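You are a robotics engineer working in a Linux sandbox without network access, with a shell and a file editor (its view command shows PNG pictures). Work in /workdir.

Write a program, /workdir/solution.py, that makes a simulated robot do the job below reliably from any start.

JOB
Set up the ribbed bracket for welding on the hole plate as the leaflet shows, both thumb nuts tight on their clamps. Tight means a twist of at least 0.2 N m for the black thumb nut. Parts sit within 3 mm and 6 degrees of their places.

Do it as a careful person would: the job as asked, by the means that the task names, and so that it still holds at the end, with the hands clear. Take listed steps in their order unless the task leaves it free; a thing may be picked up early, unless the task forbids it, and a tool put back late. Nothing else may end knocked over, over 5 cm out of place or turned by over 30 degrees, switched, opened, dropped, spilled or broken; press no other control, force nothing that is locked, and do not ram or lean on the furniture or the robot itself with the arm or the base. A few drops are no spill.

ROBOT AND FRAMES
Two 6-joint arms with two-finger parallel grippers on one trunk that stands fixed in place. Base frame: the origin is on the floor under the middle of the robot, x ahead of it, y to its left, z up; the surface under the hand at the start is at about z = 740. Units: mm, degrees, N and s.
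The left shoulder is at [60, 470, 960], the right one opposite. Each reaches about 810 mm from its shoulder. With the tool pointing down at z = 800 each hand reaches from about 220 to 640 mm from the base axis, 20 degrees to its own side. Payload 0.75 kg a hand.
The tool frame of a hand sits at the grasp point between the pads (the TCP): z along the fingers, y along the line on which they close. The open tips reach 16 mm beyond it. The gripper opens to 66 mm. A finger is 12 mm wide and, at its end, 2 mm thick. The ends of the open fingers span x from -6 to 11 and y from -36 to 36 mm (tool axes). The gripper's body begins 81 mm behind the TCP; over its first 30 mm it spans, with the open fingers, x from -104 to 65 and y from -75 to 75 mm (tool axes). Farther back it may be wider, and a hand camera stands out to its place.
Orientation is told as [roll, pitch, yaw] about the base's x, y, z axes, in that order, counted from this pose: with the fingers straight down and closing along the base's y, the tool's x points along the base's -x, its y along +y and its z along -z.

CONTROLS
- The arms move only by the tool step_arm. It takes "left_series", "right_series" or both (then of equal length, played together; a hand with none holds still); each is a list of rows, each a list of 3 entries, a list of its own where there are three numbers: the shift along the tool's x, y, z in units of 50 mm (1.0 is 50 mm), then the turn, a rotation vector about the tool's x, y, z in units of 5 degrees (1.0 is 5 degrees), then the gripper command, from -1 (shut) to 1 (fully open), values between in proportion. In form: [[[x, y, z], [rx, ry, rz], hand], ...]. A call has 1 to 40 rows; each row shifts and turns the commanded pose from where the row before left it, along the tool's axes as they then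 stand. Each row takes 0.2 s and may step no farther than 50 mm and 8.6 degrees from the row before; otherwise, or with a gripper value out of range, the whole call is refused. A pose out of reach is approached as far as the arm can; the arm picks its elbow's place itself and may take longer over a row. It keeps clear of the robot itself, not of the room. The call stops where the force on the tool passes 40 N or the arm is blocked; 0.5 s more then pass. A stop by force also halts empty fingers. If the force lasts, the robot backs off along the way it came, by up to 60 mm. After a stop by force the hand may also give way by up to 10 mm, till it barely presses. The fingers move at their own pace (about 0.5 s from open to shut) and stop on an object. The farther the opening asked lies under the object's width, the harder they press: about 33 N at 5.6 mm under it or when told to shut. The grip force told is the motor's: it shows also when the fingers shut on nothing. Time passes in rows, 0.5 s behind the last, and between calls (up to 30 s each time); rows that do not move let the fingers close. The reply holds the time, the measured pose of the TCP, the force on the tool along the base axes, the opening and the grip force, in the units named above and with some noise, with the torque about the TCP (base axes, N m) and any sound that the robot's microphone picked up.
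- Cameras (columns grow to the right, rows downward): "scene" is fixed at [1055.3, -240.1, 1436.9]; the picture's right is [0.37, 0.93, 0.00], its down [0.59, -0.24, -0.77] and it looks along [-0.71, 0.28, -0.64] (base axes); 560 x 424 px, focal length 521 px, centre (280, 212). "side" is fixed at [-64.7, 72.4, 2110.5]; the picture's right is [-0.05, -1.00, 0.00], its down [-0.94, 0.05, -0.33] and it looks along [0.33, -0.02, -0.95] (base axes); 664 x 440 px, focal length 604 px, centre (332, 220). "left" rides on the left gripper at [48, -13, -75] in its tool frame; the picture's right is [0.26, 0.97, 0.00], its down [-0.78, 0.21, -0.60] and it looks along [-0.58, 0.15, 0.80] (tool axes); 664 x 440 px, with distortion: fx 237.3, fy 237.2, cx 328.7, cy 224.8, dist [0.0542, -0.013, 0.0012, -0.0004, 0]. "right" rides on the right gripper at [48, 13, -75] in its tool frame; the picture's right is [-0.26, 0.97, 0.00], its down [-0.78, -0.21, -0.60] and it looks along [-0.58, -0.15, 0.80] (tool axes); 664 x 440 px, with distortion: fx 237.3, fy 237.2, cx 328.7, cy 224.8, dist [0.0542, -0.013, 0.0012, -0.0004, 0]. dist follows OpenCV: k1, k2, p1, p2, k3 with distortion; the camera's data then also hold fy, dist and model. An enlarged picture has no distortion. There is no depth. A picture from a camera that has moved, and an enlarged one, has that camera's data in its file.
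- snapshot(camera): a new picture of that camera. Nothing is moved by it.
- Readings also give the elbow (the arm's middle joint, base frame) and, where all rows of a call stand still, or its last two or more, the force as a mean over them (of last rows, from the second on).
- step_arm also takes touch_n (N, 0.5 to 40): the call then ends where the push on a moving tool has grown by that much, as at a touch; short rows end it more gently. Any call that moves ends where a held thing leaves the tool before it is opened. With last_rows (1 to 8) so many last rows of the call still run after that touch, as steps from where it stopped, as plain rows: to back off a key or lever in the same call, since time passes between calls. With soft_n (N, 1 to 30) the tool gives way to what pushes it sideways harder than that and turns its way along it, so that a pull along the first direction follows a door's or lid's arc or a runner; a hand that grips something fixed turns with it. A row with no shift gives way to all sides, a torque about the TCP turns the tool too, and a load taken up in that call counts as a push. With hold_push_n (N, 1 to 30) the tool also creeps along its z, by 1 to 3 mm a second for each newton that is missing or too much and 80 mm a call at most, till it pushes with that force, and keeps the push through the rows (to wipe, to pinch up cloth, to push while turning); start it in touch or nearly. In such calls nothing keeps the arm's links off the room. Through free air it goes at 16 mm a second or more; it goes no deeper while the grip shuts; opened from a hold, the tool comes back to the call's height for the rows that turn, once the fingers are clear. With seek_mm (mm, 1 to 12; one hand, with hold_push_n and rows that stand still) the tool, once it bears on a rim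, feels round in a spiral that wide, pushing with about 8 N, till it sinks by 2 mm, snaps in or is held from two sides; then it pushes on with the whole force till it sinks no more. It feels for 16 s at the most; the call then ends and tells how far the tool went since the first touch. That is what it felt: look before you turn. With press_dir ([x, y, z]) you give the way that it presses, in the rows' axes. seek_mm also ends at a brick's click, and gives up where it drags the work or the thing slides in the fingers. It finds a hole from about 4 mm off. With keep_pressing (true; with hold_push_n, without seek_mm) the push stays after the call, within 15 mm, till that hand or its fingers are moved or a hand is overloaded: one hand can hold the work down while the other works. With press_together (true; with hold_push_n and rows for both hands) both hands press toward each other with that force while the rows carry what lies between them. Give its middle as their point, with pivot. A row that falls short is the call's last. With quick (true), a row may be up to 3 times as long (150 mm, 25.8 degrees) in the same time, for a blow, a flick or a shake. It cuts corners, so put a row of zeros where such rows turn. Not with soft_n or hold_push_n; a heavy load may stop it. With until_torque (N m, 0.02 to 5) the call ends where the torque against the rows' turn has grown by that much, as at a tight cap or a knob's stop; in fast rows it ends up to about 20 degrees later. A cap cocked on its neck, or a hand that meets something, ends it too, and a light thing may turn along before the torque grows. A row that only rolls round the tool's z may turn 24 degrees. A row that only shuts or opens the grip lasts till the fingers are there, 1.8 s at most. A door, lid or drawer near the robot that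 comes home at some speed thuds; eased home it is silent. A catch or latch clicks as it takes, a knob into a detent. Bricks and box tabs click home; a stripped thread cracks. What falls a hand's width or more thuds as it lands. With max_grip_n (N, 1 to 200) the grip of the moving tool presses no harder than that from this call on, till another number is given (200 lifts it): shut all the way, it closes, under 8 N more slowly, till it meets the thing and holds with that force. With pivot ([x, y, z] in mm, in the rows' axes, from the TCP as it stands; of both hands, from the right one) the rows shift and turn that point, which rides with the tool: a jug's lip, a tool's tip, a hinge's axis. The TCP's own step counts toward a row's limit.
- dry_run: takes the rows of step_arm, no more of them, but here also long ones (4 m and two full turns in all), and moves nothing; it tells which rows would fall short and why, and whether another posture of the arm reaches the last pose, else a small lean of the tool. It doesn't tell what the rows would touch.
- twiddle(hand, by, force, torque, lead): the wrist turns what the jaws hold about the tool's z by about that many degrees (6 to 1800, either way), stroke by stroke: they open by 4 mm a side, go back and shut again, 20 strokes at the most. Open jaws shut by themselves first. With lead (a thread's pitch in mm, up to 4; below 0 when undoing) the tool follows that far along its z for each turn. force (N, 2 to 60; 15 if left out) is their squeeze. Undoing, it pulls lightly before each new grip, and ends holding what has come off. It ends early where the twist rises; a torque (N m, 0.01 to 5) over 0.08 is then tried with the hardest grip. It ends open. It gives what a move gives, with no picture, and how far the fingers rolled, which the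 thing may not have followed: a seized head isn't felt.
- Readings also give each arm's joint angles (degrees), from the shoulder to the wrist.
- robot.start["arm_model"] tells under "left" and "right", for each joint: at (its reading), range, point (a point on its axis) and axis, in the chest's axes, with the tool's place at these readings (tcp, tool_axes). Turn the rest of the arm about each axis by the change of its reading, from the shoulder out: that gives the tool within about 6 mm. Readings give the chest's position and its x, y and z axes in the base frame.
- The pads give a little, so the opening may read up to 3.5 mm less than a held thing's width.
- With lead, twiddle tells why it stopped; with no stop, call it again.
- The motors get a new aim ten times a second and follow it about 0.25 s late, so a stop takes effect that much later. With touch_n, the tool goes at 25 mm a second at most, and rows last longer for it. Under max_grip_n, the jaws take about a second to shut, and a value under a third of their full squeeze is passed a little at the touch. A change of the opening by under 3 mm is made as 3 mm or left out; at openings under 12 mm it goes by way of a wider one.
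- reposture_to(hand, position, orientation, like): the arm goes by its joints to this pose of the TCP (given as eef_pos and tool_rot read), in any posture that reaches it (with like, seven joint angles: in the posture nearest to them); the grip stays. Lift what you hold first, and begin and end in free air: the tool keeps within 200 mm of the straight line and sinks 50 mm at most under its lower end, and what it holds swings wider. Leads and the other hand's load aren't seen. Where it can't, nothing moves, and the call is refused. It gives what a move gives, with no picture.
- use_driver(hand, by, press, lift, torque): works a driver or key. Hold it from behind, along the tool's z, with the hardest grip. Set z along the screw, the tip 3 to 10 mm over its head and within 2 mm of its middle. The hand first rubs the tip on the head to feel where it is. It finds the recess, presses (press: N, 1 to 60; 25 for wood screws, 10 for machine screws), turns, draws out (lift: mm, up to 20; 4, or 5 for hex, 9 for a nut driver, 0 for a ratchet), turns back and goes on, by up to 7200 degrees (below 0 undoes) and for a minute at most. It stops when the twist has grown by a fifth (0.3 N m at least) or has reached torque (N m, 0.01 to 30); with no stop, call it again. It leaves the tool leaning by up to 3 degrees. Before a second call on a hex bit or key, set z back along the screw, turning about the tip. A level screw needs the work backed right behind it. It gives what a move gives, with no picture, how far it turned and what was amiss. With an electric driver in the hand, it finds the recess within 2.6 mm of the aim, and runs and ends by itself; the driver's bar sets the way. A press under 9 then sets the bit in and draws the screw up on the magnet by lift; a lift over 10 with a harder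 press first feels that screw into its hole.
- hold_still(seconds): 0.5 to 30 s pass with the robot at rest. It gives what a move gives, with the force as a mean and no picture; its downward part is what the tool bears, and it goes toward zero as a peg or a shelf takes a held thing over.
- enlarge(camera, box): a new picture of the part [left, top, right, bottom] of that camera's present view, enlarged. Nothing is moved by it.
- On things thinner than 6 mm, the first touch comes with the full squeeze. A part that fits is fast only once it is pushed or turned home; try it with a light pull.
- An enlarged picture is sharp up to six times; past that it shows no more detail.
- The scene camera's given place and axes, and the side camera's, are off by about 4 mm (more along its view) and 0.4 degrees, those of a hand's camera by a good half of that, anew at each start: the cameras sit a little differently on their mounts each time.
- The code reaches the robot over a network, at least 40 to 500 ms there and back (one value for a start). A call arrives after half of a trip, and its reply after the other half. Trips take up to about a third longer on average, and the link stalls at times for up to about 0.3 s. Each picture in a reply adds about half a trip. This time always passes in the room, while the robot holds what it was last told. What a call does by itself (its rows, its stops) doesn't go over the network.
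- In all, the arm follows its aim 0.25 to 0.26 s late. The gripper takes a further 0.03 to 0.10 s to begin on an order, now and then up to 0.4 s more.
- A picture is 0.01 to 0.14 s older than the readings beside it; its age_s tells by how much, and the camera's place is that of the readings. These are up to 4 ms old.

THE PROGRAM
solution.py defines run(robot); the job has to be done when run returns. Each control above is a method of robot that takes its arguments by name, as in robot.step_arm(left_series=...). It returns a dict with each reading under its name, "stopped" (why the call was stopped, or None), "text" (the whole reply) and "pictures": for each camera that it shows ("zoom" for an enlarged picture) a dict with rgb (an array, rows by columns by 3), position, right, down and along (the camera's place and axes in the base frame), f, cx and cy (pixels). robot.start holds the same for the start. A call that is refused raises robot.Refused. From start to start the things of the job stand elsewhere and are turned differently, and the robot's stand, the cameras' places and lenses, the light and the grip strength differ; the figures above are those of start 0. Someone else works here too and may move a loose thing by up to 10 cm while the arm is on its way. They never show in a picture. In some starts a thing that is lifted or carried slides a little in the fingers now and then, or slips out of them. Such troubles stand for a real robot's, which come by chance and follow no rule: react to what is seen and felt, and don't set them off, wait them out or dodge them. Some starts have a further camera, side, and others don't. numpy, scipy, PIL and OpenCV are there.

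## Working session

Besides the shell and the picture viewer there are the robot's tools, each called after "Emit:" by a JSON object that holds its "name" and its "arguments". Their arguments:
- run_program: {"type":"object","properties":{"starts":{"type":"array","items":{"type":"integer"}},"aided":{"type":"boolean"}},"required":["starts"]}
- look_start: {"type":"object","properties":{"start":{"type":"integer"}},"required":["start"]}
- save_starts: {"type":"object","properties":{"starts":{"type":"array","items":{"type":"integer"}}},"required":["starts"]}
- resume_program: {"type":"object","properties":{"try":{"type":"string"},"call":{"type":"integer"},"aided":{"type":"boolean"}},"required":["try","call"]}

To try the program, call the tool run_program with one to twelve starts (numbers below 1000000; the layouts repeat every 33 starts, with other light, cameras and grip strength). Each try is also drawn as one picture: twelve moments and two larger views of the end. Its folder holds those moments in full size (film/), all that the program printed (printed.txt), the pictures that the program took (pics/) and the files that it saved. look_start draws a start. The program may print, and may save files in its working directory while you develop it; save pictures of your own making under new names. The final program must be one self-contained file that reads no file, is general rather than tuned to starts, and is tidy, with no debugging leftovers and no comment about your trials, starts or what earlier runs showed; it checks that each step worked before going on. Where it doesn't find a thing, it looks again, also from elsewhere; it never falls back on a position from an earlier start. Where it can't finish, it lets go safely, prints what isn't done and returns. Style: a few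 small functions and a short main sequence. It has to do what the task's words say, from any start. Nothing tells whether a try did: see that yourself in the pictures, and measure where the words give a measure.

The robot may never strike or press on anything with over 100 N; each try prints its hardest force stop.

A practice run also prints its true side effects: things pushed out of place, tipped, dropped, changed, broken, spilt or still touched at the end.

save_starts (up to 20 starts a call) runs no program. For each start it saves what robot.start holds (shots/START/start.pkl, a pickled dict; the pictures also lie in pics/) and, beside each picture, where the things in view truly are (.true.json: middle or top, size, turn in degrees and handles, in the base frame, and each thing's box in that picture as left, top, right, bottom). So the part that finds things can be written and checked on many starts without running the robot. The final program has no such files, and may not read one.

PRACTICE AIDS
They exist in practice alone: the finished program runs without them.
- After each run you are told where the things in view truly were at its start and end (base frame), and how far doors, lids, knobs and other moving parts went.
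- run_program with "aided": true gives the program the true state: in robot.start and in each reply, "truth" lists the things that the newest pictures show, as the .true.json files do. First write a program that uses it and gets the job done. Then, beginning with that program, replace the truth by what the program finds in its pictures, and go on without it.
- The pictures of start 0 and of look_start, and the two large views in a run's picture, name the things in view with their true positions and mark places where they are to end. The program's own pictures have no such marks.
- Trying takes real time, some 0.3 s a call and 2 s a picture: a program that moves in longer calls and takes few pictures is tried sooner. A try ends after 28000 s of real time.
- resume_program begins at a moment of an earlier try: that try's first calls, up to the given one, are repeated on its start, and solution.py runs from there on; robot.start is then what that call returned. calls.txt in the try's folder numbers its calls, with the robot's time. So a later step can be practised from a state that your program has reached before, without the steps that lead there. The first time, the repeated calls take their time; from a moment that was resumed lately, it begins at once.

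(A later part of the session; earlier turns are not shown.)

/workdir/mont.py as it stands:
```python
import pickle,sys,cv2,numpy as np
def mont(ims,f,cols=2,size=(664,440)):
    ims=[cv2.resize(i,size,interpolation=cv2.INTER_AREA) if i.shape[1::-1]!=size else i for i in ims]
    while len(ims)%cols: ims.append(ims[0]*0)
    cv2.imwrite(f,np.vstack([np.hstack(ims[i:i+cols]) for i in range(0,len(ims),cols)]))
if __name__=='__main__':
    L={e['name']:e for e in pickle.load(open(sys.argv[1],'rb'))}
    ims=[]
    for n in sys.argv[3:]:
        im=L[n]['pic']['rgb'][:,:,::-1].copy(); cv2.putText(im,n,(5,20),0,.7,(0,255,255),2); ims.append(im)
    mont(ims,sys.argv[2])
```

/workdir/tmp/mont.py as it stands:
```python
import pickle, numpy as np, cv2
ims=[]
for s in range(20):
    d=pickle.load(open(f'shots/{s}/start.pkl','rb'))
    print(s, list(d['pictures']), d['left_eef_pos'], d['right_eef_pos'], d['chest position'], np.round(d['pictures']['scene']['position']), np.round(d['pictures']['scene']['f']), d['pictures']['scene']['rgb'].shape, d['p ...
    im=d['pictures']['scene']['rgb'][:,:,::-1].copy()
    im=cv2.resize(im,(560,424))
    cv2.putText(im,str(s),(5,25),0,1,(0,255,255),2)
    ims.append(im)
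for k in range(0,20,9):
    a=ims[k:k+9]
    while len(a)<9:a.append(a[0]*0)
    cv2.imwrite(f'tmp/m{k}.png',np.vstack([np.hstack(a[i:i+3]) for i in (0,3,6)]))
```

```bash
cd /workdir; cat src/g_plan.py src/h_job.py
```

```text
# ---------------------------------------------------------------- planning grasps and routes

HOVER = 45.0
DETOUR = 6.0  # what it counts for to change hands, or to set a part down on the way


def tool_costs(arm, tools, openings, relief):
    """What speaks against each pose of the tool: a lean, awkward joints and, given a relief, little room."""
    lean = angle(tools[..., :3, 2], -UP)
    costs = np.where(lean < 60, (lean / 35) ** 2, np.inf)
    good = np.isfinite(costs)
    costs[good] += (strain(arm.solve(tools[good])) + strain(arm.solve(shift(0, 0, HOVER) @ tools[good]))) / 2
    good = np.isfinite(costs)
    if relief and good.any():
        openings, tools = np.broadcast_to(openings, good.shape)[good], tools[good]
        room = np.concatenate([(relief.room(apply(tools[k:k + 100], gripper_skin(openings[k:k + 100]))) - SKIN_ROOM).min(1)
                               for k in range(0, len(tools), 100)])
        costs[good] += np.where(room > 0.3, 3 * ramp(-room, -4, 0) ** 2, np.inf) + into_leaflet(*arm.balls(arm.solve(tools))) / 15
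    return costs


def grasp_costs(arm, kind, pose, grasps, relief=None, side=0):
    """For each grasp of a part in a pose, the least cost over the part's symmetries, and that pose of the tool.

    With a side, the whole gripper has to keep to that half of the part.
    """
    local, openings = kind.turns[:, None] @ [grasp.pose for grasp in grasps], [grasp.opening for grasp in grasps]
    costs = tool_costs(arm, pose @ local, openings, relief)
    if side:
        costs[(side * apply(local, HULL)[..., 0]).min(-1) < 2.5] = np.inf
    if kind is NUT and pose[2, 3] > 10:
        costs = np.max([np.roll(costs, -k, 0) for k in range(-4, 1)], 0)
    best = costs.argmin(0), np.arange(len(grasps))
    return costs[best], pose @ local[best]


def finish_costs(cell, arm, part, place, grasps):
    """The costs and the poses of the tool for letting a part go in its place."""
    relief = cell.relief(part, also=[(part.kind.shape, place)])
    costs, tools = grasp_costs(arm, part.kind, shift(0, 0, part.kind.drop) @ place, grasps, relief)
    return costs, shift(0, 0, -part.kind.drop) @ tools


def stopovers(cell, part, arm):
    """Poses in which an arm may leave a part on the way, and whether that is in the air, for the other hand to take."""
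    kind, relief = part.kind, cell.relief(part)
    if kind.shape.radius > 35:
        for x, y, yaw in itertools.product((340, 410), (-50, 0, 50), (-40, -20, 0, 20, 40)):
            yield shift(*apply(arm.base, (x, y, 850))) @ turn(2, yaw - 90 * arm.side), True
    spots = apply(arm.base, grid((270, -200), (560, 201), 12))
    spots[:, 2] = TABLE
    for rest in kind.rests:
        for yaw in [0] if spins_freely(kind, rest) else range(0, 360, 45):
            attitude = turn(2, yaw) @ rest
            corners = apply(attitude, thinned(kind.shape.solid, 60))
            free = spots[(relief.height(spots[:, None] + np.vstack([corners, corners + 12 * unit(corners)]), -1) <= TABLE).all(1)]
            for ideal in apply(arm.base, [(360, 0, 740), (400, 120, 740), (400, -120, 740)]) if len(free) else ():
                yield shift(*free[norm(free - ideal, axis=1).argmin()]) @ attitude, False


class Leg:
    """A planned move of a part by one arm with one grasp, as far as the pose `end` of the tool."""

    def __init__(self, cost, arm, grasp, end, then):
        self.cost, self.arm, self.grasp, self.end, self.then = cost, arm, grasp, end, then


def detour(cell, part, arm, grasps, so_far, finishes, stopover, relief):
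    """The best way on by a stopover, for an arm that holds a part in one of the grasps."""
    (pose, aloft), kind = stopover, part.kind
    costs, tools = grasp_costs(arm, kind, pose, grasps, relief, -aloft)
    best, onward = np.argmin(so_far + costs), np.inf
    for taker in [arm.other] if aloft else cell.arms:
        useful = np.flatnonzero(np.isfinite(finishes[taker]))
        if len(useful) and np.isfinite(so_far + costs).any():
            takes, _ = grasp_costs(taker, kind, pose, [kind.grasps[k] for k in useful], relief, aloft)
            onward = min(onward, (takes + finishes[taker][useful]).min())
    rolls = 0 if aloft or np.allclose(pose[2, :3], kind.rests[0][2, :3]) and kind not in (WEB, RIB) else DETOUR
    return Leg(DETOUR + rolls + so_far[best] + costs[best] + onward, arm, grasps[best], tools[best], "hand over" if aloft else "set down")


def best_leg(cell, part, place, options):
    """The best next move, out of options (arm, grasps, their costs so far): to the part's place or to a stopover."""
    kind, legs = part.kind, []
    for arm, grasps, so_far in options:
        costs, tools = finish_costs(cell, arm, part, place, grasps)
        best = np.argmin(so_far + costs)
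        legs.append(Leg(so_far[best] + costs[best], arm, grasps[best], tools[best], "fit"))
    if min(leg.cost for leg in legs) > DETOUR + 4:
        finishes = {arm: finish_costs(cell, arm, part, place, kind.grasps)[0] + [grasp.cost for grasp in kind.grasps] for arm in cell.arms}
        trials = [(*option, finishes, stopover) for option in options for stopover in stopovers(cell, part, option[0])]
        bounds = np.array([detour(cell, part, *trial, None).cost for trial in trials])
        for k in np.argsort(bounds)[:25]:
            if bounds[k] + 1 < min(leg.cost for leg in legs):
                legs.append(detour(cell, part, *trials[k], cell.relief(part, also=[(kind.shape, trials[k][-1][0])])))
    return min(legs, key=lambda leg: leg.cost)


def way_aside(cell, arm):
    """The easiest pose of the tool for leaving the held part on the table, or None."""
    part, grasps = arm.part, [arm.grasp.slipped(inv(arm.hold))]
    relief = cell.relief(part)
    options = [grasp_costs(arm, part.kind, pose, grasps, relief) for pose, aloft in stopovers(cell, part, arm) if not aloft]
    costs, tools = min(options, key=lambda option: option[0][0], default=([np.inf], None))
    return tools[0] if np.isfinite(costs[0]) else None


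def plan_pick(cell, part, place, arms, side=0):
    """The first leg for a part that one of the arms has yet to take, and the pose of the tool that takes it."""
    kind, options, tools = part.kind, [], {}
    relief = cell.relief(part, also=[part.body])
    for arm in arms:
        costs, poses = grasp_costs(arm, kind, part.pose, kind.grasps, relief, side)
        costs += [grasp.cost for grasp in kind.grasps] + part.failures * RANDOM.random(len(costs))
        useful = np.flatnonzero(np.isfinite(costs))
        tools.update({(arm, kind.grasps[k]): poses[k] for k in useful})
        if len(useful):
            options.append((arm, [kind.grasps[k] for k in useful], costs[useful]))
    if not options:
        return Leg(np.inf, None, None, None, None), None
    leg = best_leg(cell, part, place, options)
    return leg, tools[leg.arm, leg.grasp]


# ---------------------------------------------------------------- picking up

def surroundings(kind, poses, margin):
    """Points around a part in each of the poses, for a picture to take in."""
    corners = np.vstack([apply(pose, kind.shape.corners) for pose in poses])
    return np.vstack([corners + (x, y, 0) for x, y in outline(2 * margin, 2 * margin)])


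def look_closely(cell, arm, part):
    """How a lying part has to be moved to where the hand's camera sees it; a part that is not there is lost."""
    kind = part.kind
    view = cell.look(arm, surroundings(kind, [part.pose], 22))
    for sideways in (3, 9):
        spread = resting_doubt(kind, part.pose, sideways)
        spread[2, 2] += 2
        found = fit(view, [part.body], part.middle, spread, cell.bodies(part))
        note("close", kind.name, found, view, [part.body], cell.bodies(part))  #D
        if found.score > 0.45 and found.count > 40:
            part.pose = found.motion @ part.pose
            return found.motion
    if part is not arm.other.part:
        cell.phantoms.setdefault(kind, []).append(part.body)
        part.lose()
    raise Mishap(f"the {kind.name} is not where it was seen")


def take_hold(cell, arm, part, grasp, tool):
    """Bring the open hand over a part, look, go down and close on it."""
    arm.opening = OPEN
    cell.travel(arm, shift(0, 0, HOVER) @ tool, polite=part is arm.other.part)
    for _ in range(3):
        before, tool = tool, look_closely(cell, arm, part) @ tool
        if norm(gap(before, tool)) < 7:
            break
        arm.move(shift(0, 0, HOVER) @ tool)
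    if not np.isfinite(tool_costs(arm, tool[None], grasp.opening, None)[0]):
        raise Mishap(f"the {part.kind.name} has to be taken in another way")
    arm.opening = grasp.opening
    clearance = apply(part.pose, part.kind.shape.corners)[:, 2].max() - apply(tool, TIP)[2] + 7
    arm.settle(shift(0, 0, clearance) @ tool, TIP[None], 1.5, 4)
    if arm.settle(tool, TIP[None], 1.5, 1.5, free=False) > 2.5:
        raise Mishap(f"the fingers do not get down to the {part.kind.name}")
    arm.grip(0)
    note("gripped", arm.name, arm.width, grasp.width, gap(tool, arm.pose))  #D
    if not max(grasp.width / 2, grasp.width - 5) < arm.width < grasp.width + 2:
        arm.grip(grasp.opening)
        raise Mishap(f"the fingers missed the {part.kind.name}")
    arm.part, arm.grasp, arm.hold = part, grasp, inv(arm.pose) @ part.pose
    arm.hold[1, 3] -= gap(SAME, inv(arm.pose) @ tool)[1]


def watch(cell, arm, place=None):
    """Measure how the part sits in the hand; near its place, the camera is first set right on the fixture."""
    kind, fixture, pose = arm.part.kind, cell.fixture(arm.part), arm.pose @ arm.hold
    view = cell.look(arm, surroundings(kind, [pose], 14) if place is None else surroundings(kind, [pose, place], 50 - kind.shape.radius / 3))
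    if place is not None:
        arm.register(view, fixture, [(kind.shape, pose)])
    body, fits = (kind.shape, arm.pose @ arm.hold), []
    for spread in doubt((2, 0.6, 2), (1.5, 4, 1.5), arm.pose), doubt((7, 1, 7), (3, 15, 3), arm.pose):
        fits.append(fit(view, [body], arm.pose[:3, 3], spread, fixture))
        note("held", kind.name, fits[-1], view, [body], fixture)  #D
        if fits[-1].score > 0.62:
            break
    found = fits[-1] if fits[-1].score > fits[0].score + 0.05 else fits[0]
    if found.score < 0.4:
        raise Mishap(f"the {kind.name} is not to be made out in the hand")
    arm.hold = inv(arm.pose) @ found.motion @ body[1]


def let_go(arm):
    """Leave the held part where it is."""
    arm.forget_part()
    arm.relax()
    arm.grip(arm.grasp.opening)


def withdraw(arm):
    arm.move(shift(0, 0, HOVER) @ arm.pose, 15, free=False)


def lift(cell, arm):
    """Take the weight of the part in the hand, from the table or from the other hand."""
    if arm.part is arm.other.part:
        arm.load = arm.part.kind.mass
        arm.relax()
        let_go(arm.other)
        withdraw(arm.other)
        cell.park(arm.other)
    else:
        start, arm.load = arm.pose, arm.part.kind.mass
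        arm.move(shift(0, 0, 35) @ start, 10, free=False)
    watch(cell, arm)


# ---------------------------------------------------------------- putting down and fitting

def nearest_twin(kind, place, pose):
    """Of the poses that count as the place, the one nearest to the given pose."""
    twin = min(place @ kind.turns, key=lambda twin: norm(gap(twin, pose)[3:]))
    return twin @ turn(2, gap(SAME, inv(twin) @ pose)[5]) if spins_freely(kind, twin) else twin


def misfit(kind, pose, place):
    """How far a part's corners are from where they are in the place: sideways, and in height."""
    offsets = abs(apply(pose, kind.shape.corners) - apply(nearest_twin(kind, place, pose), kind.shape.corners))
    return norm(offsets[:, :2], axis=1).max(), offsets[:, 2].max()


def tool_over(arm, place, height):
    """The pose of the tool that has the held part at a height over its place."""
    return shift(0, 0, height) @ nearest_twin(arm.part.kind, place, arm.pose @ arm.hold) @ inv(arm.hold)


def height_over(arm, place):
    return apply(arm.pose @ arm.hold, arm.part.kind.shape.middle)[2] - apply(place, arm.part.kind.shape.middle)[2]


def line_up(cell, arm, place):
    """Hold the part right over its place, as the camera sees it."""
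    kind = arm.part.kind
    for _ in range(2):
        watch(cell, arm, place)
        arm.settle(tool_over(arm, place, kind.entry + 5), apply(arm.hold, kind.shape.corners), kind.play, 2.5)


def release_height(cell, arm, place):
    """How far over its place the part has to be let go for the fingertips to stay clear."""
    skins = gripper_skin(np.array([arm.grasp.width, arm.grasp.opening]))[:, SKIN[:, 2] > 0]
    tips = apply(tool_over(arm, place, 0), skins.reshape(-1, 3))
    return float(np.clip((cell.relief(arm.part).height(tips, 1) + 0.5 - tips[:, 2]).max(), 0, arm.part.kind.drop))


def sink(arm, place, height):
    """Lower the part to a height over its place, feeling for the way in where it catches; tells if it got there."""
    for radius in (0, 1.5, 3):
        if radius:
            arm.wiggle(tool_over(arm, place, height_over(arm, place) - 6), radius)
        arm.move(tool_over(arm, place, height - 3), 6, free=False)
        over = height_over(arm, place)
        note("sink", arm.part.kind.name, height, radius, over, gap(tool_over(arm, place, over), arm.pose))  #D
        if over < height + 2.2:
            return True
    return False


def insert(cell, arm, place):
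    """Lower the part into its place; tells whether it went in."""
    kind, end = arm.part.kind, release_height(cell, arm, place)
    first = max(kind.entry - 5, end)
    if not all(sink(arm, place, height) for height in np.linspace(first, end, int(np.ceil((first - end) / 10)) + 1)):
        return False
    watch(cell, arm, place)
    sideways, upward = misfit(kind, arm.pose @ arm.hold, shift(0, 0, end / 2) @ place)
    note("inserted", kind.name, sideways, upward, end)  #D
    return upward < 2.4 + end and sideways < 3


def look_at_place(cell, arm, part, place):
    """Measure how a part that has been let go sits at its place; if it is not there, it is lost."""
    kind, others = part.kind, cell.fixture(part)
    view = cell.look(arm, surroundings(kind, [place], 50 - kind.shape.radius / 3))
    body = kind.shape, nearest_twin(kind, place, part.pose)
    arm.register(view, others, [body])
    spread = doubt((1, 1, 2), (1.5, 1.5, 0.01 if spins_freely(kind, place) else 2))
    found = fit(view, [body], apply(place, kind.shape.middle), spread, others)
    note("confirm", kind.name, found, view, [body], others)  #D
    part.pose = found.motion @ body[1]
    note("confirmed", kind.name, np.array(misfit(kind, part.pose, place)), truth(kind))  #D
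    if found.score < 0.4:
        part.lose()
        raise Mishap(f"the {kind.name} is not to be seen in its place")


def sits(part, place):
    return max(misfit(part.kind, part.pose, place)) < 2.5


def fit_in(cell, arm, place, tool):
    part, kind = arm.part, arm.part.kind
    cell.travel(arm, shift(0, 0, kind.entry + 14) @ tool)
    for _ in range(4):
        line_up(cell, arm, place)
        if kind is NUT:
            return screw_on(cell, arm, place)
        if insert(cell, arm, place):
            break
        arm.move(tool_over(arm, place, kind.entry + 9), 8, free=False)
    else:
        raise Mishap(f"the {kind.name} does not go in")
    let_go(arm)
    withdraw(arm)
    arm.grip(OPEN)
    look_at_place(cell, arm, part, place)
    if not sits(part, place):
        raise Mishap(f"the {kind.name} does not sit in its place")


def set_down(cell, arm, tool):
    cell.travel(arm, shift(0, 0, 25) @ tool)
    arm.move(shift(0, 0, -5) @ tool, 5, free=False)
    let_go(arm)
    withdraw(arm)


# ---------------------------------------------------------------- the thumb nuts

TIGHT_LAG = 2.0  # degrees by which the wrist gives under a twist of well over 0.3 N m


def on_stud(part, place):
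    offset = part.pose[:3, 3] - place[:3, 3]
    return part.kind is NUT and part.pose[2, 2] > 0.98 and norm(offset[:2]) < 2.5 and offset[2] < NUT.entry + 2


def stroke_of(cell, arm, part, place, tool):
    """The longest clockwise turn about the stud that the tool can make through a pose: its poses, 5 degrees apart."""
    tools = place @ turn(2, np.arange(300, -301, -5)) @ inv(place) @ tool
    costs, middle = tool_costs(arm, tools, arm.grasp.opening, cell.relief(part)), len(tools) // 2
    barred = np.flatnonzero(np.r_[True, costs > min(costs[middle], 8) + 3, True]) - 1
    return tools[barred[barred < middle].max() + 1:barred[barred > middle].min()], middle - barred[barred < middle].max() - 1


def screw_on(cell, arm, place):
    """Set the held nut on its stud, and turn it down stroke by stroke till it is tight."""
    part = arm.part
    stroke, at = stroke_of(cell, arm, part, place, tool_over(arm, place, 0))
    if len(stroke) < 6:
        raise Mishap("the hand has no room to turn the thumb nut")
    height, arm.load = min(height_over(arm, place), NUT.entry), 0.0
    arm.move(shift(0, 0, height - 5) @ stroke[at], 4, free=False)
    note("nut", height_over(arm, place), len(stroke), at, gap(shift(0, 0, height) @ stroke[at], arm.pose))  #D
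    checkpoint(cell, "nut")  #D
    for _ in range(2 + 800 // len(stroke)):
        arm.follow(paced(arm.solve(shift(0, 0, height - 1) @ stroke[max(at, 0):]), 30), free=False, press=1.5)
        lag = gap(stroke[-1], arm.pose)[5]
        note("stroke", lag, arm.twist, height_over(arm, place), arm.width, gap(shift(0, 0, height) @ stroke[-1], arm.pose))  #D
        let_go(arm)
        look_at_place(cell, arm, part, shift(0, 0, height) @ place)
        height, at = part.pose[2, 3] - place[2, 3], 0
        if not on_stud(part, place):
            raise Mishap("the thumb nut is not on its stud")
        if lag > TIGHT_LAG and height < 1.5:
            part.tight = True
            return withdraw(arm)
        arm.follow(paced(arm.solve(shift(0, 0, height) @ stroke[::-1]), 30), free=False)
        arm.grip(0)
        arm.part, arm.hold = part, inv(arm.pose) @ part.pose
    raise Mishap("the thumb nut does not get tight")


# ---------------------------------------------------------------- the job

SEARCH_ORDER = (WEB, RIB, FOOT, TOP, COPPER, CLAMP, PIN, NUT, BOSS)


def survey(cell):
    """Look over the whole table for the parts that are lost."""
    views = []
    for arm in cell.arms:
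        views += survey_views(cell, arm)
    for apart in (True, False):
        for kind in SEARCH_ORDER:
            identify(cell, kind, views, TABLE_AREA, apart)
    note("found", [(p.kind.name, None if p.pose is None else p.middle.round().tolist()) for p in cell.parts if p.place is None])  #D


def search(cell, part, place):
    """Look for a lost part around where it was last, and then everywhere."""
    if part.last_pose is not None:
        spot = apply(part.last_pose, part.kind.shape.middle) * [1, 1, 0]
        arm = min(cell.arms, key=lambda arm: norm(apply(arm.base @ arm.shoulder, np.zeros(3)) - spot))
        arm.opening, area = OPEN, np.c_[outline(240, 240, 0, *spot[:2]), np.zeros(4)]
        ways = (0, 0, -1), (0.5, 0, -1), (0, -0.5 * arm.side, -1)
        views = list(filter(None, (cell.go_and_look(arm, area, (300, 380, 460), looking_along(way)) for way in ways)))
        for apart in (True, False):
            identify(cell, part.kind, views, area[[2, 0], :2], apart, [place, part.last_pose])
    if part.pose is None:
        survey(cell)
    if part.pose is None:
        cell.phantoms.pop(part.kind, None)
        raise Mishap(f"a {part.kind.name} is not to be found")


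def pick_up(cell, part, place, arms, side=0):
    leg, tool = plan_pick(cell, part, place, arms, side)
    note("plan", part.kind.name, leg.cost, leg.arm and (leg.arm.name, leg.then, leg.grasp.point, leg.grasp.width, round(angle(tool[:3, 2], -UP)), round(angle(leg.end[:3, 2], -UP))))  #D
    if not np.isfinite(leg.cost):
        raise Mishap(f"no hand can take the {part.kind.name}")
    take_hold(cell, leg.arm, part, leg.grasp, tool)
    if on_stud(part, place):
        screw_on(cell, leg.arm, place)
    else:
        lift(cell, leg.arm)


def carry_on(cell, arm, place):
    """Take the held part one leg further on its way to its place."""
    part = arm.part
    leg = best_leg(cell, part, place, [(arm, [arm.grasp.slipped(inv(arm.hold))], np.zeros(1))])
    note("leg", part.kind.name, leg.cost, leg.then)  #D
    if not np.isfinite(leg.cost):
        raise Mishap(f"the {part.kind.name} cannot be brought to its place")
    if leg.then == "fit":
        fit_in(cell, arm, place, leg.end)
    elif leg.then == "set down":
        set_down(cell, arm, leg.end)
    else:
        cell.travel(arm, leg.end)
        watch(cell, arm)
        part.pose = arm.pose @ arm.hold
        pick_up(cell, part, place, [arm.other], side=-np.sign(inv(arm.hold)[0, 3]))


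def put_aside(cell, arm):
    """Leave the held part on a free spot of the table, or else as low as the hand gets where it is."""
    tool = way_aside(cell, arm)
    if tool is None:
        corners = apply(arm.pose @ arm.hold, arm.part.kind.shape.corners)
        points = np.vstack([corners, apply(arm.pose, gripper_skin(arm.grasp.opening))])
        tool = shift(0, 0, (cell.relief(arm.part).height(points, 2) - points[:, 2]).max() + 3) @ arm.pose
    set_down(cell, arm, tool)


def recover(cell, give_up_hold):
    """After a mishap, get both hands clear of things."""
    for arm in cell.arms:
        try:
            if arm.part and not arm.load:
                let_go(arm)
            cell.rise(arm)
            if arm.part and give_up_hold:
                put_aside(cell, arm)
        except Mishap as mishap:
            note("RECOVERY FAILED", mishap)  #D
            continue


def is_done(part, place):
    return part.pose is not None and (part.tight if part.kind is NUT else sits(part, place))


def install(cell, kind, place):
    """Get a part of the kind into the place, whatever happens on the way."""
    spare = [part for part in cell.parts if part.kind is kind and part.place is None]
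    part, trouble = min(spare, key=lambda part: np.inf if part.pose is None else part.middle[1]), "it takes too many steps"
    for _ in range(40):
        holder = next((arm for arm in cell.arms if arm.part is part), None)
        try:
            if holder:
                carry_on(cell, holder, place)
            elif is_done(part, place):
                part.place, part.pose = place, part.pose if kind is CLAMP else nearest_twin(kind, place, part.pose)
                return
            elif part.pose is None:
                search(cell, part, place)
            else:
                pick_up(cell, part, place, cell.arms)
        except Mishap as mishap:
            note("MISHAP", mishap, truth(kind))  #D
            part.failures, trouble = part.failures + 1, mishap
            if part.failures > MOST_FAILURES:
                break
            recover(cell, give_up_hold=part.failures % 2 == 0)
    raise Mishap(f"a {kind.name} could not be fitted: {trouble}")


MOST_FAILURES = 9


def prepare(cell):
    wake_up(cell)
    for arm in cell.arms:
        calibrate(cell, arm)
    survey(cell)


def run(robot):
    cell = Cell(robot)
    try:
        prepare(cell)
        for kind, places in LEAFLET:
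            for place in places:
                install(cell, kind, place)
    except Mishap as mishap:
        print(f"Stopped, as {mishap}. Not fitted:", ", ".join(part.kind.name for part in cell.parts if part.place is None))
        note("GAVE UP", mishap)  #D
        recover(cell, give_up_hold=True)
    for arm in cell.arms:
        cell.park(arm)
```

```bash
cd /workdir; cat src/c_vision.py src/f_find.py src/z_debug.py
```

```text
# ---------------------------------------------------------------- pictures and model fitting

BINS = 8
RANDOM = np.random.default_rng(1)


class View:
    """An undistorted picture, where it was taken from, and which of it the robot's blocks (sets of corners) hide."""

    def __init__(self, picture, pose, blocks=()):
        self.rgb, self.pose = picture["rgb"], pose
        self.f, self.centre = picture["f"], np.array([picture["cx"], picture["cy"]]) - 0.5
        self.image = cv2.GaussianBlur(np.log(self.rgb.astype(np.float32) + 30), (0, 0), 0.9)
        self.clear = np.zeros(self.rgb.shape[:2], np.uint8)
        self.clear[3:-3, 3:-3] = 1
        for corners in blocks:
            if apply(inv(pose), corners)[:, 2].min() < 5:
                continue
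            hull = cv2.convexHull(self.pixels(corners).astype(np.int32))
            cv2.fillConvexPoly(self.clear, hull, 0)
            cv2.polylines(self.clear, [hull], True, 0, 2 + int(self.f / 80))
        self.maps = {}

    def pixels(self, points):
        local = apply(inv(self.pose), points)
        return local[..., :2] / np.maximum(local[..., 2:], 1.0) * self.f + self.centre

    def index(self, pixels):
        rows, cols = self.clear.shape
        return (pixels[..., 1] + 0.5).clip(0, rows - 1).astype(int), (pixels[..., 0] + 0.5).clip(0, cols - 1).astype(int)

    def sees(self, points):
        return self.clear[self.index(self.pixels(points))] > 0

    def colours(self, points):
        return np.exp(self.image[self.index(self.pixels(points))]) - 29

    def scale(self, point):
        """Pixels to the mm."""
        return self.f / norm(point - self.pose[:3, 3])

    def edge_map(self, slack):
        """For each direction, how clear an edge lies within slack pixels: 0 to 255."""
        if 0 not in self.maps:
            dx, dy = cv2.Sobel(self.image, -1, 1, 0) / 8, cv2.Sobel(self.image, -1, 0, 1) / 8
            xx, xy, yy = (cv2.GaussianBlur((a * b).mean(2), (0, 0), 0.8) for a, b in ((dx, dx), (dx, dy), (dy, dy)))
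            power = np.sqrt(np.hypot(xx - yy, 2 * xy))
            sharp = np.maximum(power - cv2.GaussianBlur(power, (0, 0), 2.5) - 0.4 * np.median(power), 0)
            twice = np.arctan2(2 * xy, xx - yy)
            clarity = 255 * sharp / (sharp + 0.006) * self.clear
            self.maps[0] = [(clarity * np.maximum(np.cos(twice - 2 * np.pi * k / BINS), 0) ** 2).astype(np.uint8) for k in range(BINS)]
        if slack not in self.maps:
            disc = cv2.getStructuringElement(cv2.MORPH_ELLIPSE, (2 * slack - 1,) * 2)
            self.maps[slack] = np.stack([cv2.GaussianBlur(cv2.dilate(m, disc), (0, 0), 0.6 * slack) for m in self.maps[0]])
        return self.maps[slack]

    def nearest_edges(self, pixels, normals, reach):
        """Offset along the normal to the nearest edge, and that edge's strength from 0 to 1."""
        steps = np.arange(-reach - 4, reach + 4.1, 0.5)
        lines = pixels[:, None] + steps[:, None] * normals[:, None]
        across = normals[:, None, ::-1] * [1, -1]
        profile = sum(cv2.remap(self.image, (lines + k * across).astype(np.float32), None, cv2.INTER_LINEAR,
                                borderMode=cv2.BORDER_REPLICATE) for k in (-1.5, 0, 1.5)) / 3
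        slope = np.sqrt(((profile[:, 2:] - profile[:, :-2]) ** 2).mean(2))
        left, mid, right = slope[:, 6:-8], slope[:, 7:-7], slope[:, 8:-6]
        sharp = np.maximum(mid - np.minimum(slope[:, 1:-13], slope[:, 13:-1]) - 0.002, 0)
        strength = sharp / (sharp + 0.008) * ((mid >= left) & (mid > right))
        offsets = steps[8:-8] + 0.25 * (left - right) / np.minimum(left - 2 * mid + right, -1e-9)
        best = np.argmax(strength * np.exp(-(steps[8:-8] / reach) ** 2), axis=1)
        rows = np.arange(len(pixels))
        return offsets[rows, best].clip(-reach, reach), strength[rows, best]


def visible_edges(view, bodies, others=(), most=1200):
    """Points, pixels and picture normals of those edges of the bodies (shape, pose) that the view should show."""
    eye, found = view.pose[:3, 3], []
    for shape, pose in bodies:
        edges, local_eye = shape.edges, apply(inv(pose), eye)
        sight = local_eye - edges[:, :3]
        first, second = (sight * edges[:, 6:9]).sum(1) > 0, (sight * edges[:, 9:12]).sum(1) > 0
        edges = edges[np.where(edges[:, 12] > 0, first | second, first ^ second)]
        lifted = edges[:, :3] + 0.3 * unit(edges[:, 6:9] + edges[:, 9:12])
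        found.append(np.c_[apply(pose, edges[:, :3]), edges[:, 3:6] @ pose[:3, :3].T, apply(pose, lifted)])
    found = np.vstack(found)
    pixels = view.pixels(found[:, :3])
    along = view.pixels(found[:, :3] + found[:, 3:6]) - pixels
    length = norm(along, axis=1)
    keep = np.flatnonzero((view.clear[view.index(pixels)] > 0) & (RANDOM.random(len(found)) < length / min(1.5, np.median(length))))
    keep = thinned(keep, 2 * most)
    for shape, pose in [*bodies, *others]:
        keep = keep[~shape.hides(pose, found[keep, 6:], eye)]
    keep = thinned(keep, most)
    return found[keep, :3], pixels[keep], unit(along[keep])[:, ::-1] * [1, -1]


def thinned(items, most):
    return items[np.linspace(0, len(items) - 1, min(most, len(items))).astype(int)]


def direction_bins(normals):
    return np.round(np.arctan2(normals[..., 1], normals[..., 0]) / np.pi * BINS).astype(int) % BINS


def pixel_rates(view, points, about, spread):
    """How the points' pixels move with each column of spread, a step (shift, rotation vector) of one sigma."""
    moves = spread[:3].T + np.cross(np.radians(spread[3:].T), (points - about)[:, None])
    return (view.pixels(points[:, None] + 0.01 * moves) - view.pixels(points)[:, None]) / 0.01


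def search_steps(view, pixels, normals, rates):
    """The few steps, in sigmas, that lay the most edge samples on edges: a coarse-to-fine random search."""
    size, bins = rates.shape[1], direction_bins(normals)
    flat = rates.transpose(1, 0, 2).reshape(size, -1).astype(np.float32)
    metric = flat @ flat.T / len(pixels)
    width = np.sqrt(np.trace(metric))
    steps = np.vstack([np.zeros(size), RANDOM.normal(size=(int(np.clip(6 * width ** 2, 200, 2500)), size)) * 1.2])
    for slack in [s for s in (13, 8, 5, 3, 2, 1) if s <= max(2.0, width / 2.5)]:
        for _ in range(2):
            spots = pixels.astype(np.float32) + (steps.astype(np.float32) @ flat).reshape(len(steps), -1, 2)
            scores = view.edge_map(slack)[(bins, *view.index(spots))].mean(1) / 255 - 0.004 * (steps ** 2).sum(1)
            best = distinct(steps[np.argsort(-scores)[:250]], metric, slack, 8)
            jitter = np.linalg.cholesky(inv(metric * size / slack ** 2 + 2 * np.eye(size)))
            steps = np.vstack([best, *(b + RANDOM.normal(size=(70, size)) @ jitter.T for b in best)])
    return best[:3]


def distinct(steps, metric, apart, count):
    kept = []
    while len(steps) and len(kept) < count:
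        kept.append(steps[0])
        away = steps - steps[0]
        steps = steps[((away @ metric) * away).sum(1) > apart ** 2]
    return np.array(kept)


class Fit:
    """A step in sigmas of a spread, the weight (inverse covariance) that backs it, and the share of edges confirmed."""

    def __init__(self, about, spread, step=np.zeros(6), weight=np.eye(6), score=0.0, count=0):
        self.about, self.spread, self.step, self.weight, self.score, self.count = about, spread, step, weight, score, count
        self.motion = motion(spread @ step, about)


def settle_fit(view, bodies, others, about, spread, step):
    """Least squares on the nearest edges, from the given step in sigmas."""
    for reach in (3.0, 2.0):
        moved = motion(spread @ step, about)
        points, _, normals = visible_edges(view, [(shape, moved @ pose) for shape, pose in bodies], others)
        if len(points) < 12:
            return Fit(about, spread)
        points = apply(inv(moved), points)
        for _ in range(3):
            now = apply(motion(spread @ step, about), points)
            offsets, strength = view.nearest_edges(view.pixels(now), normals, reach)
            rates = (pixel_rates(view, now, about + spread[:3] @ step, spread) * normals[:, None]).sum(2)
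            trust = strength / (1 + (offsets / (0.35 * reach)) ** 2) ** 2 * min(1, 300 / len(points))
            weight = (rates.T * trust) @ rates + np.eye(6)
            step = step + np.linalg.solve(weight, (rates.T * trust) @ offsets - step)
    return Fit(about, spread, step, weight, np.mean(strength * np.exp(-offsets ** 2)) - 0.002 * step @ step, len(points))


def fit(view, bodies, about, spread, others=()):
    """Move the bodies as one, within the doubt given as spread about a point, till their edges lie on the picture's."""
    points, pixels, normals = visible_edges(view, bodies, others, most=200)
    if len(points) < 12:
        return Fit(about, spread)
    steps = search_steps(view, pixels, normals, pixel_rates(view, points, about, spread))
    return max((settle_fit(view, bodies, others, about, spread, step) for step in steps), key=lambda f: f.score)


def fused(fits):
    """What fits of the same thing in different views tell together."""
    weight = sum(f.weight - np.eye(6) for f in fits) + np.eye(6)
    step = np.linalg.solve(weight, sum(f.weight @ f.step for f in fits))
    return Fit(fits[0].about, fits[0].spread, step, weight, np.mean([f.score for f in fits]), sum(f.count for f in fits))


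def sweep(view, shape, attitudes, spots, cell):
    """Lay the shape in each attitude on each of the spots, a cell apart; the best (score, pose) of each neighbourhood."""
    tiles = spots[:, :2] // (30 + shape.radius) @ [1000, 1]
    found = []
    for tile in np.unique(tiles):
        near = spots[tiles == tile]
        centre = near.mean(0)
        edge_map = view.edge_map(min((2, 3, 5, 8, 13), key=lambda s: abs(s - 0.7 * cell * view.scale(centre))))
        options = []
        for attitude in attitudes:
            points, _, normals = visible_edges(view, [(shape, shift(*centre) @ attitude)], most=80)
            if len(points) >= 12:
                bins, index = direction_bins(normals), view.index(view.pixels(points + (near - centre)[:, None]))
                scores = (edge_map[(bins, *index)] - 0.4 * edge_map[(bins - BINS // 2, *index)]).mean(1) / 255
                options.append((scores.max(), shift(*near[scores.argmax()]) @ attitude))
        found += sorted(options, key=lambda option: -option[0])[:2]
    return sorted(found, key=lambda option: -option[0])


def grid(low, high, cell, z=0.0):
    x, y = np.meshgrid(*(np.arange(a, b, cell) for a, b in zip(low, high)))
    return np.c_[x.ravel(), y.ravel(), np.full(x.size, z)]


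def camera_pose(picture):
    return frame(Rotation.from_matrix(np.c_[picture["right"], picture["down"], picture["along"]]).as_matrix(), picture["position"])


def picture_of(robot, camera, pose, points):
    """An enlarged picture that takes in the points, from the camera that stands at the pose."""
    lens, local = robot.start["pictures"][camera], apply(inv(pose), points)
    size = np.array(lens["rgb"].shape[1::-1])
    pixels = (local[:, :2] / np.maximum(local[:, 2:], 1.0) * lens["f"] * 1.02 + [lens["cx"], lens["cy"]]).clip(0, size)
    half = size / 2 * np.clip(((np.ptp(pixels, axis=0) + 16) / size).max(), 1 / 6, 1)
    centre = np.clip((pixels.min(0) + pixels.max(0)) / 2, half, size - half)
    return robot.enlarge(camera=camera, box=[round(v) for v in (*(centre - half), *(centre + half))])["pictures"]["zoom"]


# ---------------------------------------------------------------- finding the parts

SURVEY_SPOTS = ((-170, 100), (-170, 340), (-20, 250), (30, 400), (170, 320), (140, 100))


def has_tint(colours, tint):
    red, green, blue = np.moveaxis(np.log(colours + 8), -1, 0)
    warm, yellow = red - green, green - blue
    grey = warm + yellow < 0.2
    return {"brass": yellow - warm > 0.2, "orange": (warm > 0.3) | (green > 5.35) & (yellow > 0.06),
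            "steel": grey & (green > 4.0), "black": grey & (green < 5.0)}[tint]


def spins_freely(kind, pose):
    return len(kind.turns) > 2 and abs(pose[2, 2]) > 0.95


def resting_doubt(kind, pose, sideways):
    """How far a part that was seen to rest in a pose may be from it."""
    upright = spins_freely(kind, pose) or kind.name in RACK_SLOTS and pose[2, 2] > 0.95
    turns = (0.6, 0.6, 0.01 if spins_freely(kind, pose) else 1.5) if upright else (4, 4, 1.5 * sideways)
    return doubt((sideways, sideways, 1.5 if upright else 1 + kind.shape.radius / 25), turns)


def guesses(view, kind, relief, area, apart):
    """The most likely poses of a kind of part in a view; with apart, only where it stands out by its colour."""
    small = kind.shape.radius < 50
    spots = grid(*area, 3 if small else 6)
    heights = relief.height(spots, 1)
    spots[:, 2] = heights if small else np.maximum(heights - 4, TABLE + 6)
    spots, found = spots[view.sees(spots) & ((heights < TABLE + 12) | (not apart))], []

    def tinted(centres, diameter):
        return has_tint(view.colours(centres[:, None] + np.c_[circle(diameter)[::5], np.zeros(8)]), kind.tint).sum(1)
    for rest in kind.rests:
        middle = apply(rest, kind.shape.middle)
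        likely = spots[tinted(spots + middle, 12 if small else 40) >= 5]
        if apart:
            likely = likely[tinted(likely + middle, 2 * kind.shape.radius + 10 if small else 110) <= (3 if small else 6)]
        yaws = [0] if spins_freely(kind, rest) else np.arange(0, 360, 15) if small else np.arange(0, 180, 7.5)
        found += [(score, pose, view) for score, pose in sweep(view, kind.shape, turn(2, yaws) @ rest, likely, 3 if small else 6)[:4]]
    return found


def stands_out(view, kind, pose):
    """From 0 to 1: how well the part's colour fills its outline, and ends there."""
    inside, middle = apply(pose, thinned(kind.shape.solid, 80)), apply(pose, kind.shape.middle)
    rim = apply(pose, kind.shape.corners)
    rim = rim[cv2.convexHull(view.pixels(rim).astype(np.float32), returnPoints=False)[:, 0]]
    outward = unit(np.cross(np.cross(middle - view.pose[:3, 3], rim - middle), middle - view.pose[:3, 3]))
    filled, spilled = (has_tint(view.colours(p[view.sees(p)]), kind.tint).sum() / max(view.sees(p).sum(), 1) for p in (inside, rim + 4 * outward))
    return min(filled / 0.8, 1) * (1 - 0.6 * spilled)


def judge(views, kind, pose, others):
    """How well the views that show a part confirm it in a pose, and that pose as they see it."""
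    middle, body = apply(pose, kind.shape.middle), [(kind.shape, pose)]
    showing = [view for view in views if view.sees(apply(pose, thinned(kind.shape.solid, 80))).mean() > 0.55]
    fits = [fit(view, body, middle, doubt(2, 0.3), others) for view in showing]
    weights = [min(f.count, 150) for f in fits]
    if sum(weights) < 25:
        return 0, pose
    scores = [f.score * (0.4 + 0.6 * stands_out(view, kind, f.motion @ pose)) for f, view in zip(fits, showing)]
    return np.average(scores, weights=weights), fused(fits).motion @ pose


def overlaps(kind, pose, bodies):
    inside = apply(pose, thinned(kind.shape.solid, 200))
    return any((shape.distance(apply(inv(there), inside)) < 0).mean() > 0.15 for shape, there in bodies)


def identify(cell, kind, views, area, apart, hints=()):
    """Give the lost parts of a kind the poses at which the views show such parts; hints are poses worth a try."""
    lost = sorted((part for part in cell.parts if part.kind is kind and part.pose is None), key=lambda part: part.failures)
    if not lost:
        return
    poses, known = [*RACK_SLOTS.get(kind.name, []), *hints], cell.bodies() + cell.phantoms.get(kind, [])
    if not (kind.name in RACK_SLOTS and apart):
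        relief = cell.relief()
        ranked = sorted((guess for view in views for guess in guesses(view, kind, relief, area, apart)), key=lambda guess: -guess[0])
        ranked = [guess for guess in ranked if not overlaps(kind, guess[1], known)][:10 + 6 * len(lost)]
        fits = [(fit(view, [(kind.shape, pose)], apply(pose, kind.shape.middle), resting_doubt(kind, pose, 3.5)), pose) for _, pose, view in ranked]
        poses = poses + [f.motion @ pose for f, pose in sorted(fits, key=lambda pair: -pair[0].score)[:4 + 4 * len(lost)] if f.score > 0.35]
    for score, pose in sorted((judge(views, kind, pose, cell.bodies()) for pose in poses), key=lambda option: -option[0]):
        note("option", kind.name, score, apply(pose, kind.shape.middle), pose[:3, 2])  #D
        least = 0.25 if kind.name in RACK_SLOTS and pose[2, 2] > 0.95 else 0.42 if apart else 0.3
        if lost and score > least and not overlaps(kind, pose, cell.bodies() + cell.phantoms.get(kind, [])):
            lost.pop().pose = pose


# ================================================================ development only
import os, pickle, time, traceback
cv2.setNumThreads(1)
LOG, TRACE, DEV = [], [], dict(n=0, robot=None, draw=True)


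def say(*a):
    r = DEV["robot"]
    text = " ".join(np.array2string(np.asarray(x), precision=2, suppress_small=True, max_line_width=200).replace("\n", "") if isinstance(x, np.ndarray)
                    else f"{x:.2f}" if isinstance(x, float) else str(x) for x in a)
    with open("log.txt", "a") as f:
        f.write(f"[{r.calls if r else 0} t{r.t if r else 0:.0f} cpu{time.process_time():.0f}] {text}\n")


def overlay(view, bodies, others=()):
    im = view.rgb[:, :, ::-1].copy()
    im[view.clear == 0] = im[view.clear == 0] * 0.75 + np.array([40, 0, 0])
    state = RANDOM.bit_generator.state
    pts, px, n = visible_edges(view, bodies, others, 900)
    RANDOM.bit_generator.state = state
    if len(px):
        o, s = view.nearest_edges(px, n, 2.0)
        for p, oo, ss in zip(px, o, s):
            cv2.circle(im, tuple((p * 16).astype(int)), 9, (0, 255, 0) if ss > .3 and abs(oo) < .8 else (255, 0, 255), -1, cv2.LINE_AA, 4)
    return im


def note(what, *a):
    if len(a) > 2 and isinstance(a[1], Fit):
        name, found, view, bodies, *others = a
        DEV["n"] += 1
        say(what, name, f"#{DEV['n']} score {found.score:.2f} n{found.count}", found.spread @ found.step)
        if DEV["draw"]:
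            im = overlay(view, [(s, found.motion @ p) for s, p in bodies], others[0] if others else ())
            cv2.putText(im, f"{DEV['n']} {what} {name} {found.score:.2f}", (5, 18), 0, .6, (0, 255, 255), 2)
            os.makedirs("ov", exist_ok=True)
            cv2.imwrite(f"ov/{DEV['n']:03d}.jpg", im, [cv2.IMWRITE_JPEG_QUALITY, 88])
    else:
        say(what, *a)


def trace(arm, before, path, free):
    TRACE.append(dict(arm=arm.name, before=before, path=path, free=free, q=arm.q, load=arm.load, trim=arm.trim.copy(),
                      force=arm.force, t=DEV["robot"].t))


def truth(kind):
    r = DEV["robot"]
    key = kind.name.split()[0 if "plate" in kind.name else -1]
    return " ".join(f"<{np.subtract(t['centre'], r.origin).round().astype(int).tolist()} y{t.get('yaw')} t{t.get('tilt')}>" for t in r.truth or [] if key in t["name"])


import ctypes, fcntl
LIBC, real_identify = ctypes.CDLL("libc.so.6"), identify


def identify(*a):
    while not DEV.get("lock") and DEV["robot"]:
        for k in range(3):
            f = open(f"/tmp/slot{k}", "w")
            try:
                fcntl.flock(f, fcntl.LOCK_EX | fcntl.LOCK_NB)
                DEV["lock"] = f
                break
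            except OSError:
                f.close()
        else:
            LIBC.malloc_trim(0)
            import select
            select.select([], [], [], 1.0)
    return real_identify(*a)


MOST_FAILURES = 4
real_prepare, real_install, RealCell = prepare, install, Cell


def Cell(robot):
    return restore(robot) if resuming(robot) else RealCell(robot)


def install(cell, kind, place):
    if not any(part.kind is kind and part.place is not None and np.allclose(part.place, place) for part in cell.parts):
        checkpoint(cell, kind.name)
        real_install(cell, kind, place)


def prepare(cell):
    if not resuming(cell.robot):
        real_prepare(cell)


class Recorder:
    """Passes calls on and keeps the replies, so that a try can be replayed without the robot."""

    def __init__(self, robot, calls=0):
        self.inner, self.start, self.Refused, self.calls, self.t, self.truth = robot, robot.start, robot.Refused, calls, 0, None
        self.file, self.origin = open("replies.pkl", "wb"), np.zeros(3)
        self.keep("start", {}, robot.start)

    def keep(self, name, args, reply):
        slim = dict(reply)
        slim["pictures"] = {k: dict(p, rgb=cv2.imencode(".png", p["rgb"], [cv2.IMWRITE_PNG_COMPRESSION, 1])[1]) for k, p in reply.get("pictures", {}).items()}
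        pickle.dump((name, args, slim), self.file)
        self.file.flush()
        self.t = reply.get("t", self.t)
        self.truth = reply.get("truth") or self.truth
        for t in self.truth or []:
            if "web" in t["name"] and not self.origin.any():
                self.origin = np.r_[np.add(t["centre"][:2], (20, -290)), 765]

    def __getattr__(self, name):
        def call(**args):
            if DEV.get("lock"):
                DEV.pop("lock").close()
            LIBC.malloc_trim(0)
            reply = getattr(self.inner, name)(**args)
            self.calls += 1
            self.keep(name, args, reply)
            if reply.get("stopped"):
                say("STOPPED", name, reply["stopped"])
            for line in reply.get("text", "").splitlines():
                if "sound" in line or "heard" in line or "out of reach" in line:
                    say("SOUND", line)
            return reply
        return call


def develop(body):
    def run(robot):
        DEV["robot"] = robot = Recorder(robot)
        try:
            body(robot)
        except Exception:
            say(traceback.format_exc())
            print(traceback.format_exc()[-600:])
        pickle.dump(TRACE, open("trace.pkl", "wb"))
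        say("end")
    return run


ARM_STATE = "base command hold errors covariance trim opening load checked_at in_step mount told_mount".split()


def checkpoint(cell, label):
    r = DEV["robot"]
    kinds = {k.name: k for k, _ in LEAFLET}
    state = dict(t=r.t, pos=cell.arms[0].reading[:3, 3] + cell.arms[1].reading[:3, 3], lenses=cell.robot.start["pictures"],
                 arms=[dict({k: getattr(a, k) for k in ARM_STATE}, part=a.part and cell.parts.index(a.part),
                            grasp=a.grasp and dict(a.grasp.__dict__)) for a in cell.arms],
                 parts=[(p.pose, p.place, p.failures, p.tight) for p in cell.parts], label=label, origin=r.origin)
    state["lenses"] = {k: dict(p, rgb=np.zeros(p["rgb"].shape[:2] + (0,))) for k, p in state["lenses"].items()}
    pickle.dump(state, open(f"state_{r.t:.1f}.pkl", "wb"))
    say("CHECKPOINT", label, "call", r.calls)
    pickle.dump(TRACE, open("trace.pkl", "wb"))


def resuming(robot):
    return robot.start["t"] > 1


def restore(robot):
    import glob
    where = np.add(robot.start["left_eef_pos"], robot.start["right_eef_pos"])
    files = [f for f in glob.glob("/workdir/runs/*/state_*.pkl") if abs(float(f.split("state_")[1][:-4]) - robot.start["t"]) < 3]
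    states = [pickle.load(open(f, "rb")) for f in sorted(files, key=lambda f: -os.path.getmtime(f))]
    state = min(states, key=lambda s: round(norm(s["pos"] - where), 1))
    say("RESUMED", state["label"], state["t"], robot.start["t"], norm(state["pos"] - where))
    robot.start = dict(robot.start, pictures=state["lenses"])
    cell = RealCell(robot)
    for p, (p.pose, p.place, p.failures, p.tight) in zip(cell.parts, state["parts"]):
        pass
    for arm, s in zip(cell.arms, state["arms"]):
        arm.__dict__.update(s)
        arm.part = None if s["part"] is None else cell.parts[s["part"]]
        if s["grasp"]:
            arm.grasp = copy.copy(PIN.grasps[0])
            arm.grasp.__dict__.update(s["grasp"])
    DEV["state"], robot.origin = state, state["origin"]
    return cell
```

```bash
cd /workdir; ls runs | tr '\n' ' '; ls runs/024_start9 | tr '\n' ' '; cat lg.sh; cat tmp/w4.py; cat ov.py
```

```text
010_start0 011_start0 012_start0 012_start1 012_start14 013_start0 013_start14 014_start0 015_start0 016_start0 016_start1 017_start0 018_start0 018_start1 018_start10 018_start12 018_start14 018_start3 018_start5 018_start7 018_start8 018_start9 019_start0 020_start0 020_start5 021_start0 021_start33 021_start66 021_start99 022_start0 022_start33 022_start66 022_start99 023_start10 023_start12 023_start16 023_start17 023_start18 023_start3 023_start4 023_start5 023_start6 023_start7 023_start8 023_start9 024_start12 024_start17 024_start4 024_start5 024_start6 024_start7 024_start8 024_start9 calls.txt film film.png log.txt ov pics printed.txt replies.pkl solution.py state_107.6.pkl state_1170.6.pkl state_1247.2.pkl state_1413.2.pkl state_1569.1.pkl state_169.6.pkl state_197.2.pkl state_258.4.pkl state_289.4.pkl state_357.0.pkl state_390.7.pkl state_414.4.pkl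 state_606.0.pkl state_614.9.pkl state_674.8.pkl state_828.1.pkl state_865.6.pkl trace.pkl #!/bin/bash
# lg.sh RUN_START FROM TO [exclude-regex]: log lines between two call numbers
awk -v a=$2 -v b=$3 '{n=substr($1,2)+0; if (n>=a && n<=b) print}' /workdir/runs/${1/_/_start}/log.txt | grep -Ev "${4:-option}" | sed -E 's/ cpu[0-9]+//; s/ +/ /g; s/\[ /[/g; s/np.float64//g; s/array//g; s/stopped in (row [0-9]+).*limit at 40 N.*/\1 40N/' | cut -c1-${W:-170}
exec(open('/workdir/tmp/w1.py').read().split("if __name__")[0])
r=replies(sys.argv[1]); n=sys.argv[2]
D=table(sys.argv[1],n)
for d in D:
    i=int(d[0])
    if int(sys.argv[3])<=i<=int(sys.argv[4]):
        p=r[i][2]; rows=np.array([x[0] for x in r[i][1].get(n+'_series',[[[0,0,0]]])])*50
        print(i,len(rows),'pos',np.array(p[n+'_eef_pos']),'q',d[4:6].round(1),'d',d[10:12].round(1),'F',d[27:30].round(0),'rows',norm(rows,axis=1)[:6].round(0),(p['stopped'] or '')[8:17])
"""ov.py RUN n n n ... -> tmp/a.png"""
import sys,cv2,glob
from mont import mont
d=glob.glob('/workdir/runs/'+sys.argv[1].replace('_','_start'))[0]
ns=[]
for a in sys.argv[2:]:
    ns+=list(range(int(a.split('-')[0]),int(a.split('-')[1])+1)) if '-' in a else [int(a)]
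ims=[cv2.imread(f'{d}/ov/{n:03d}.jpg') for n in ns]
mont([i for i in ims if i is not None],'/workdir/tmp/a.png',1 if len(ims)==1 else 2 if len(ims)<=4 else 3)
```

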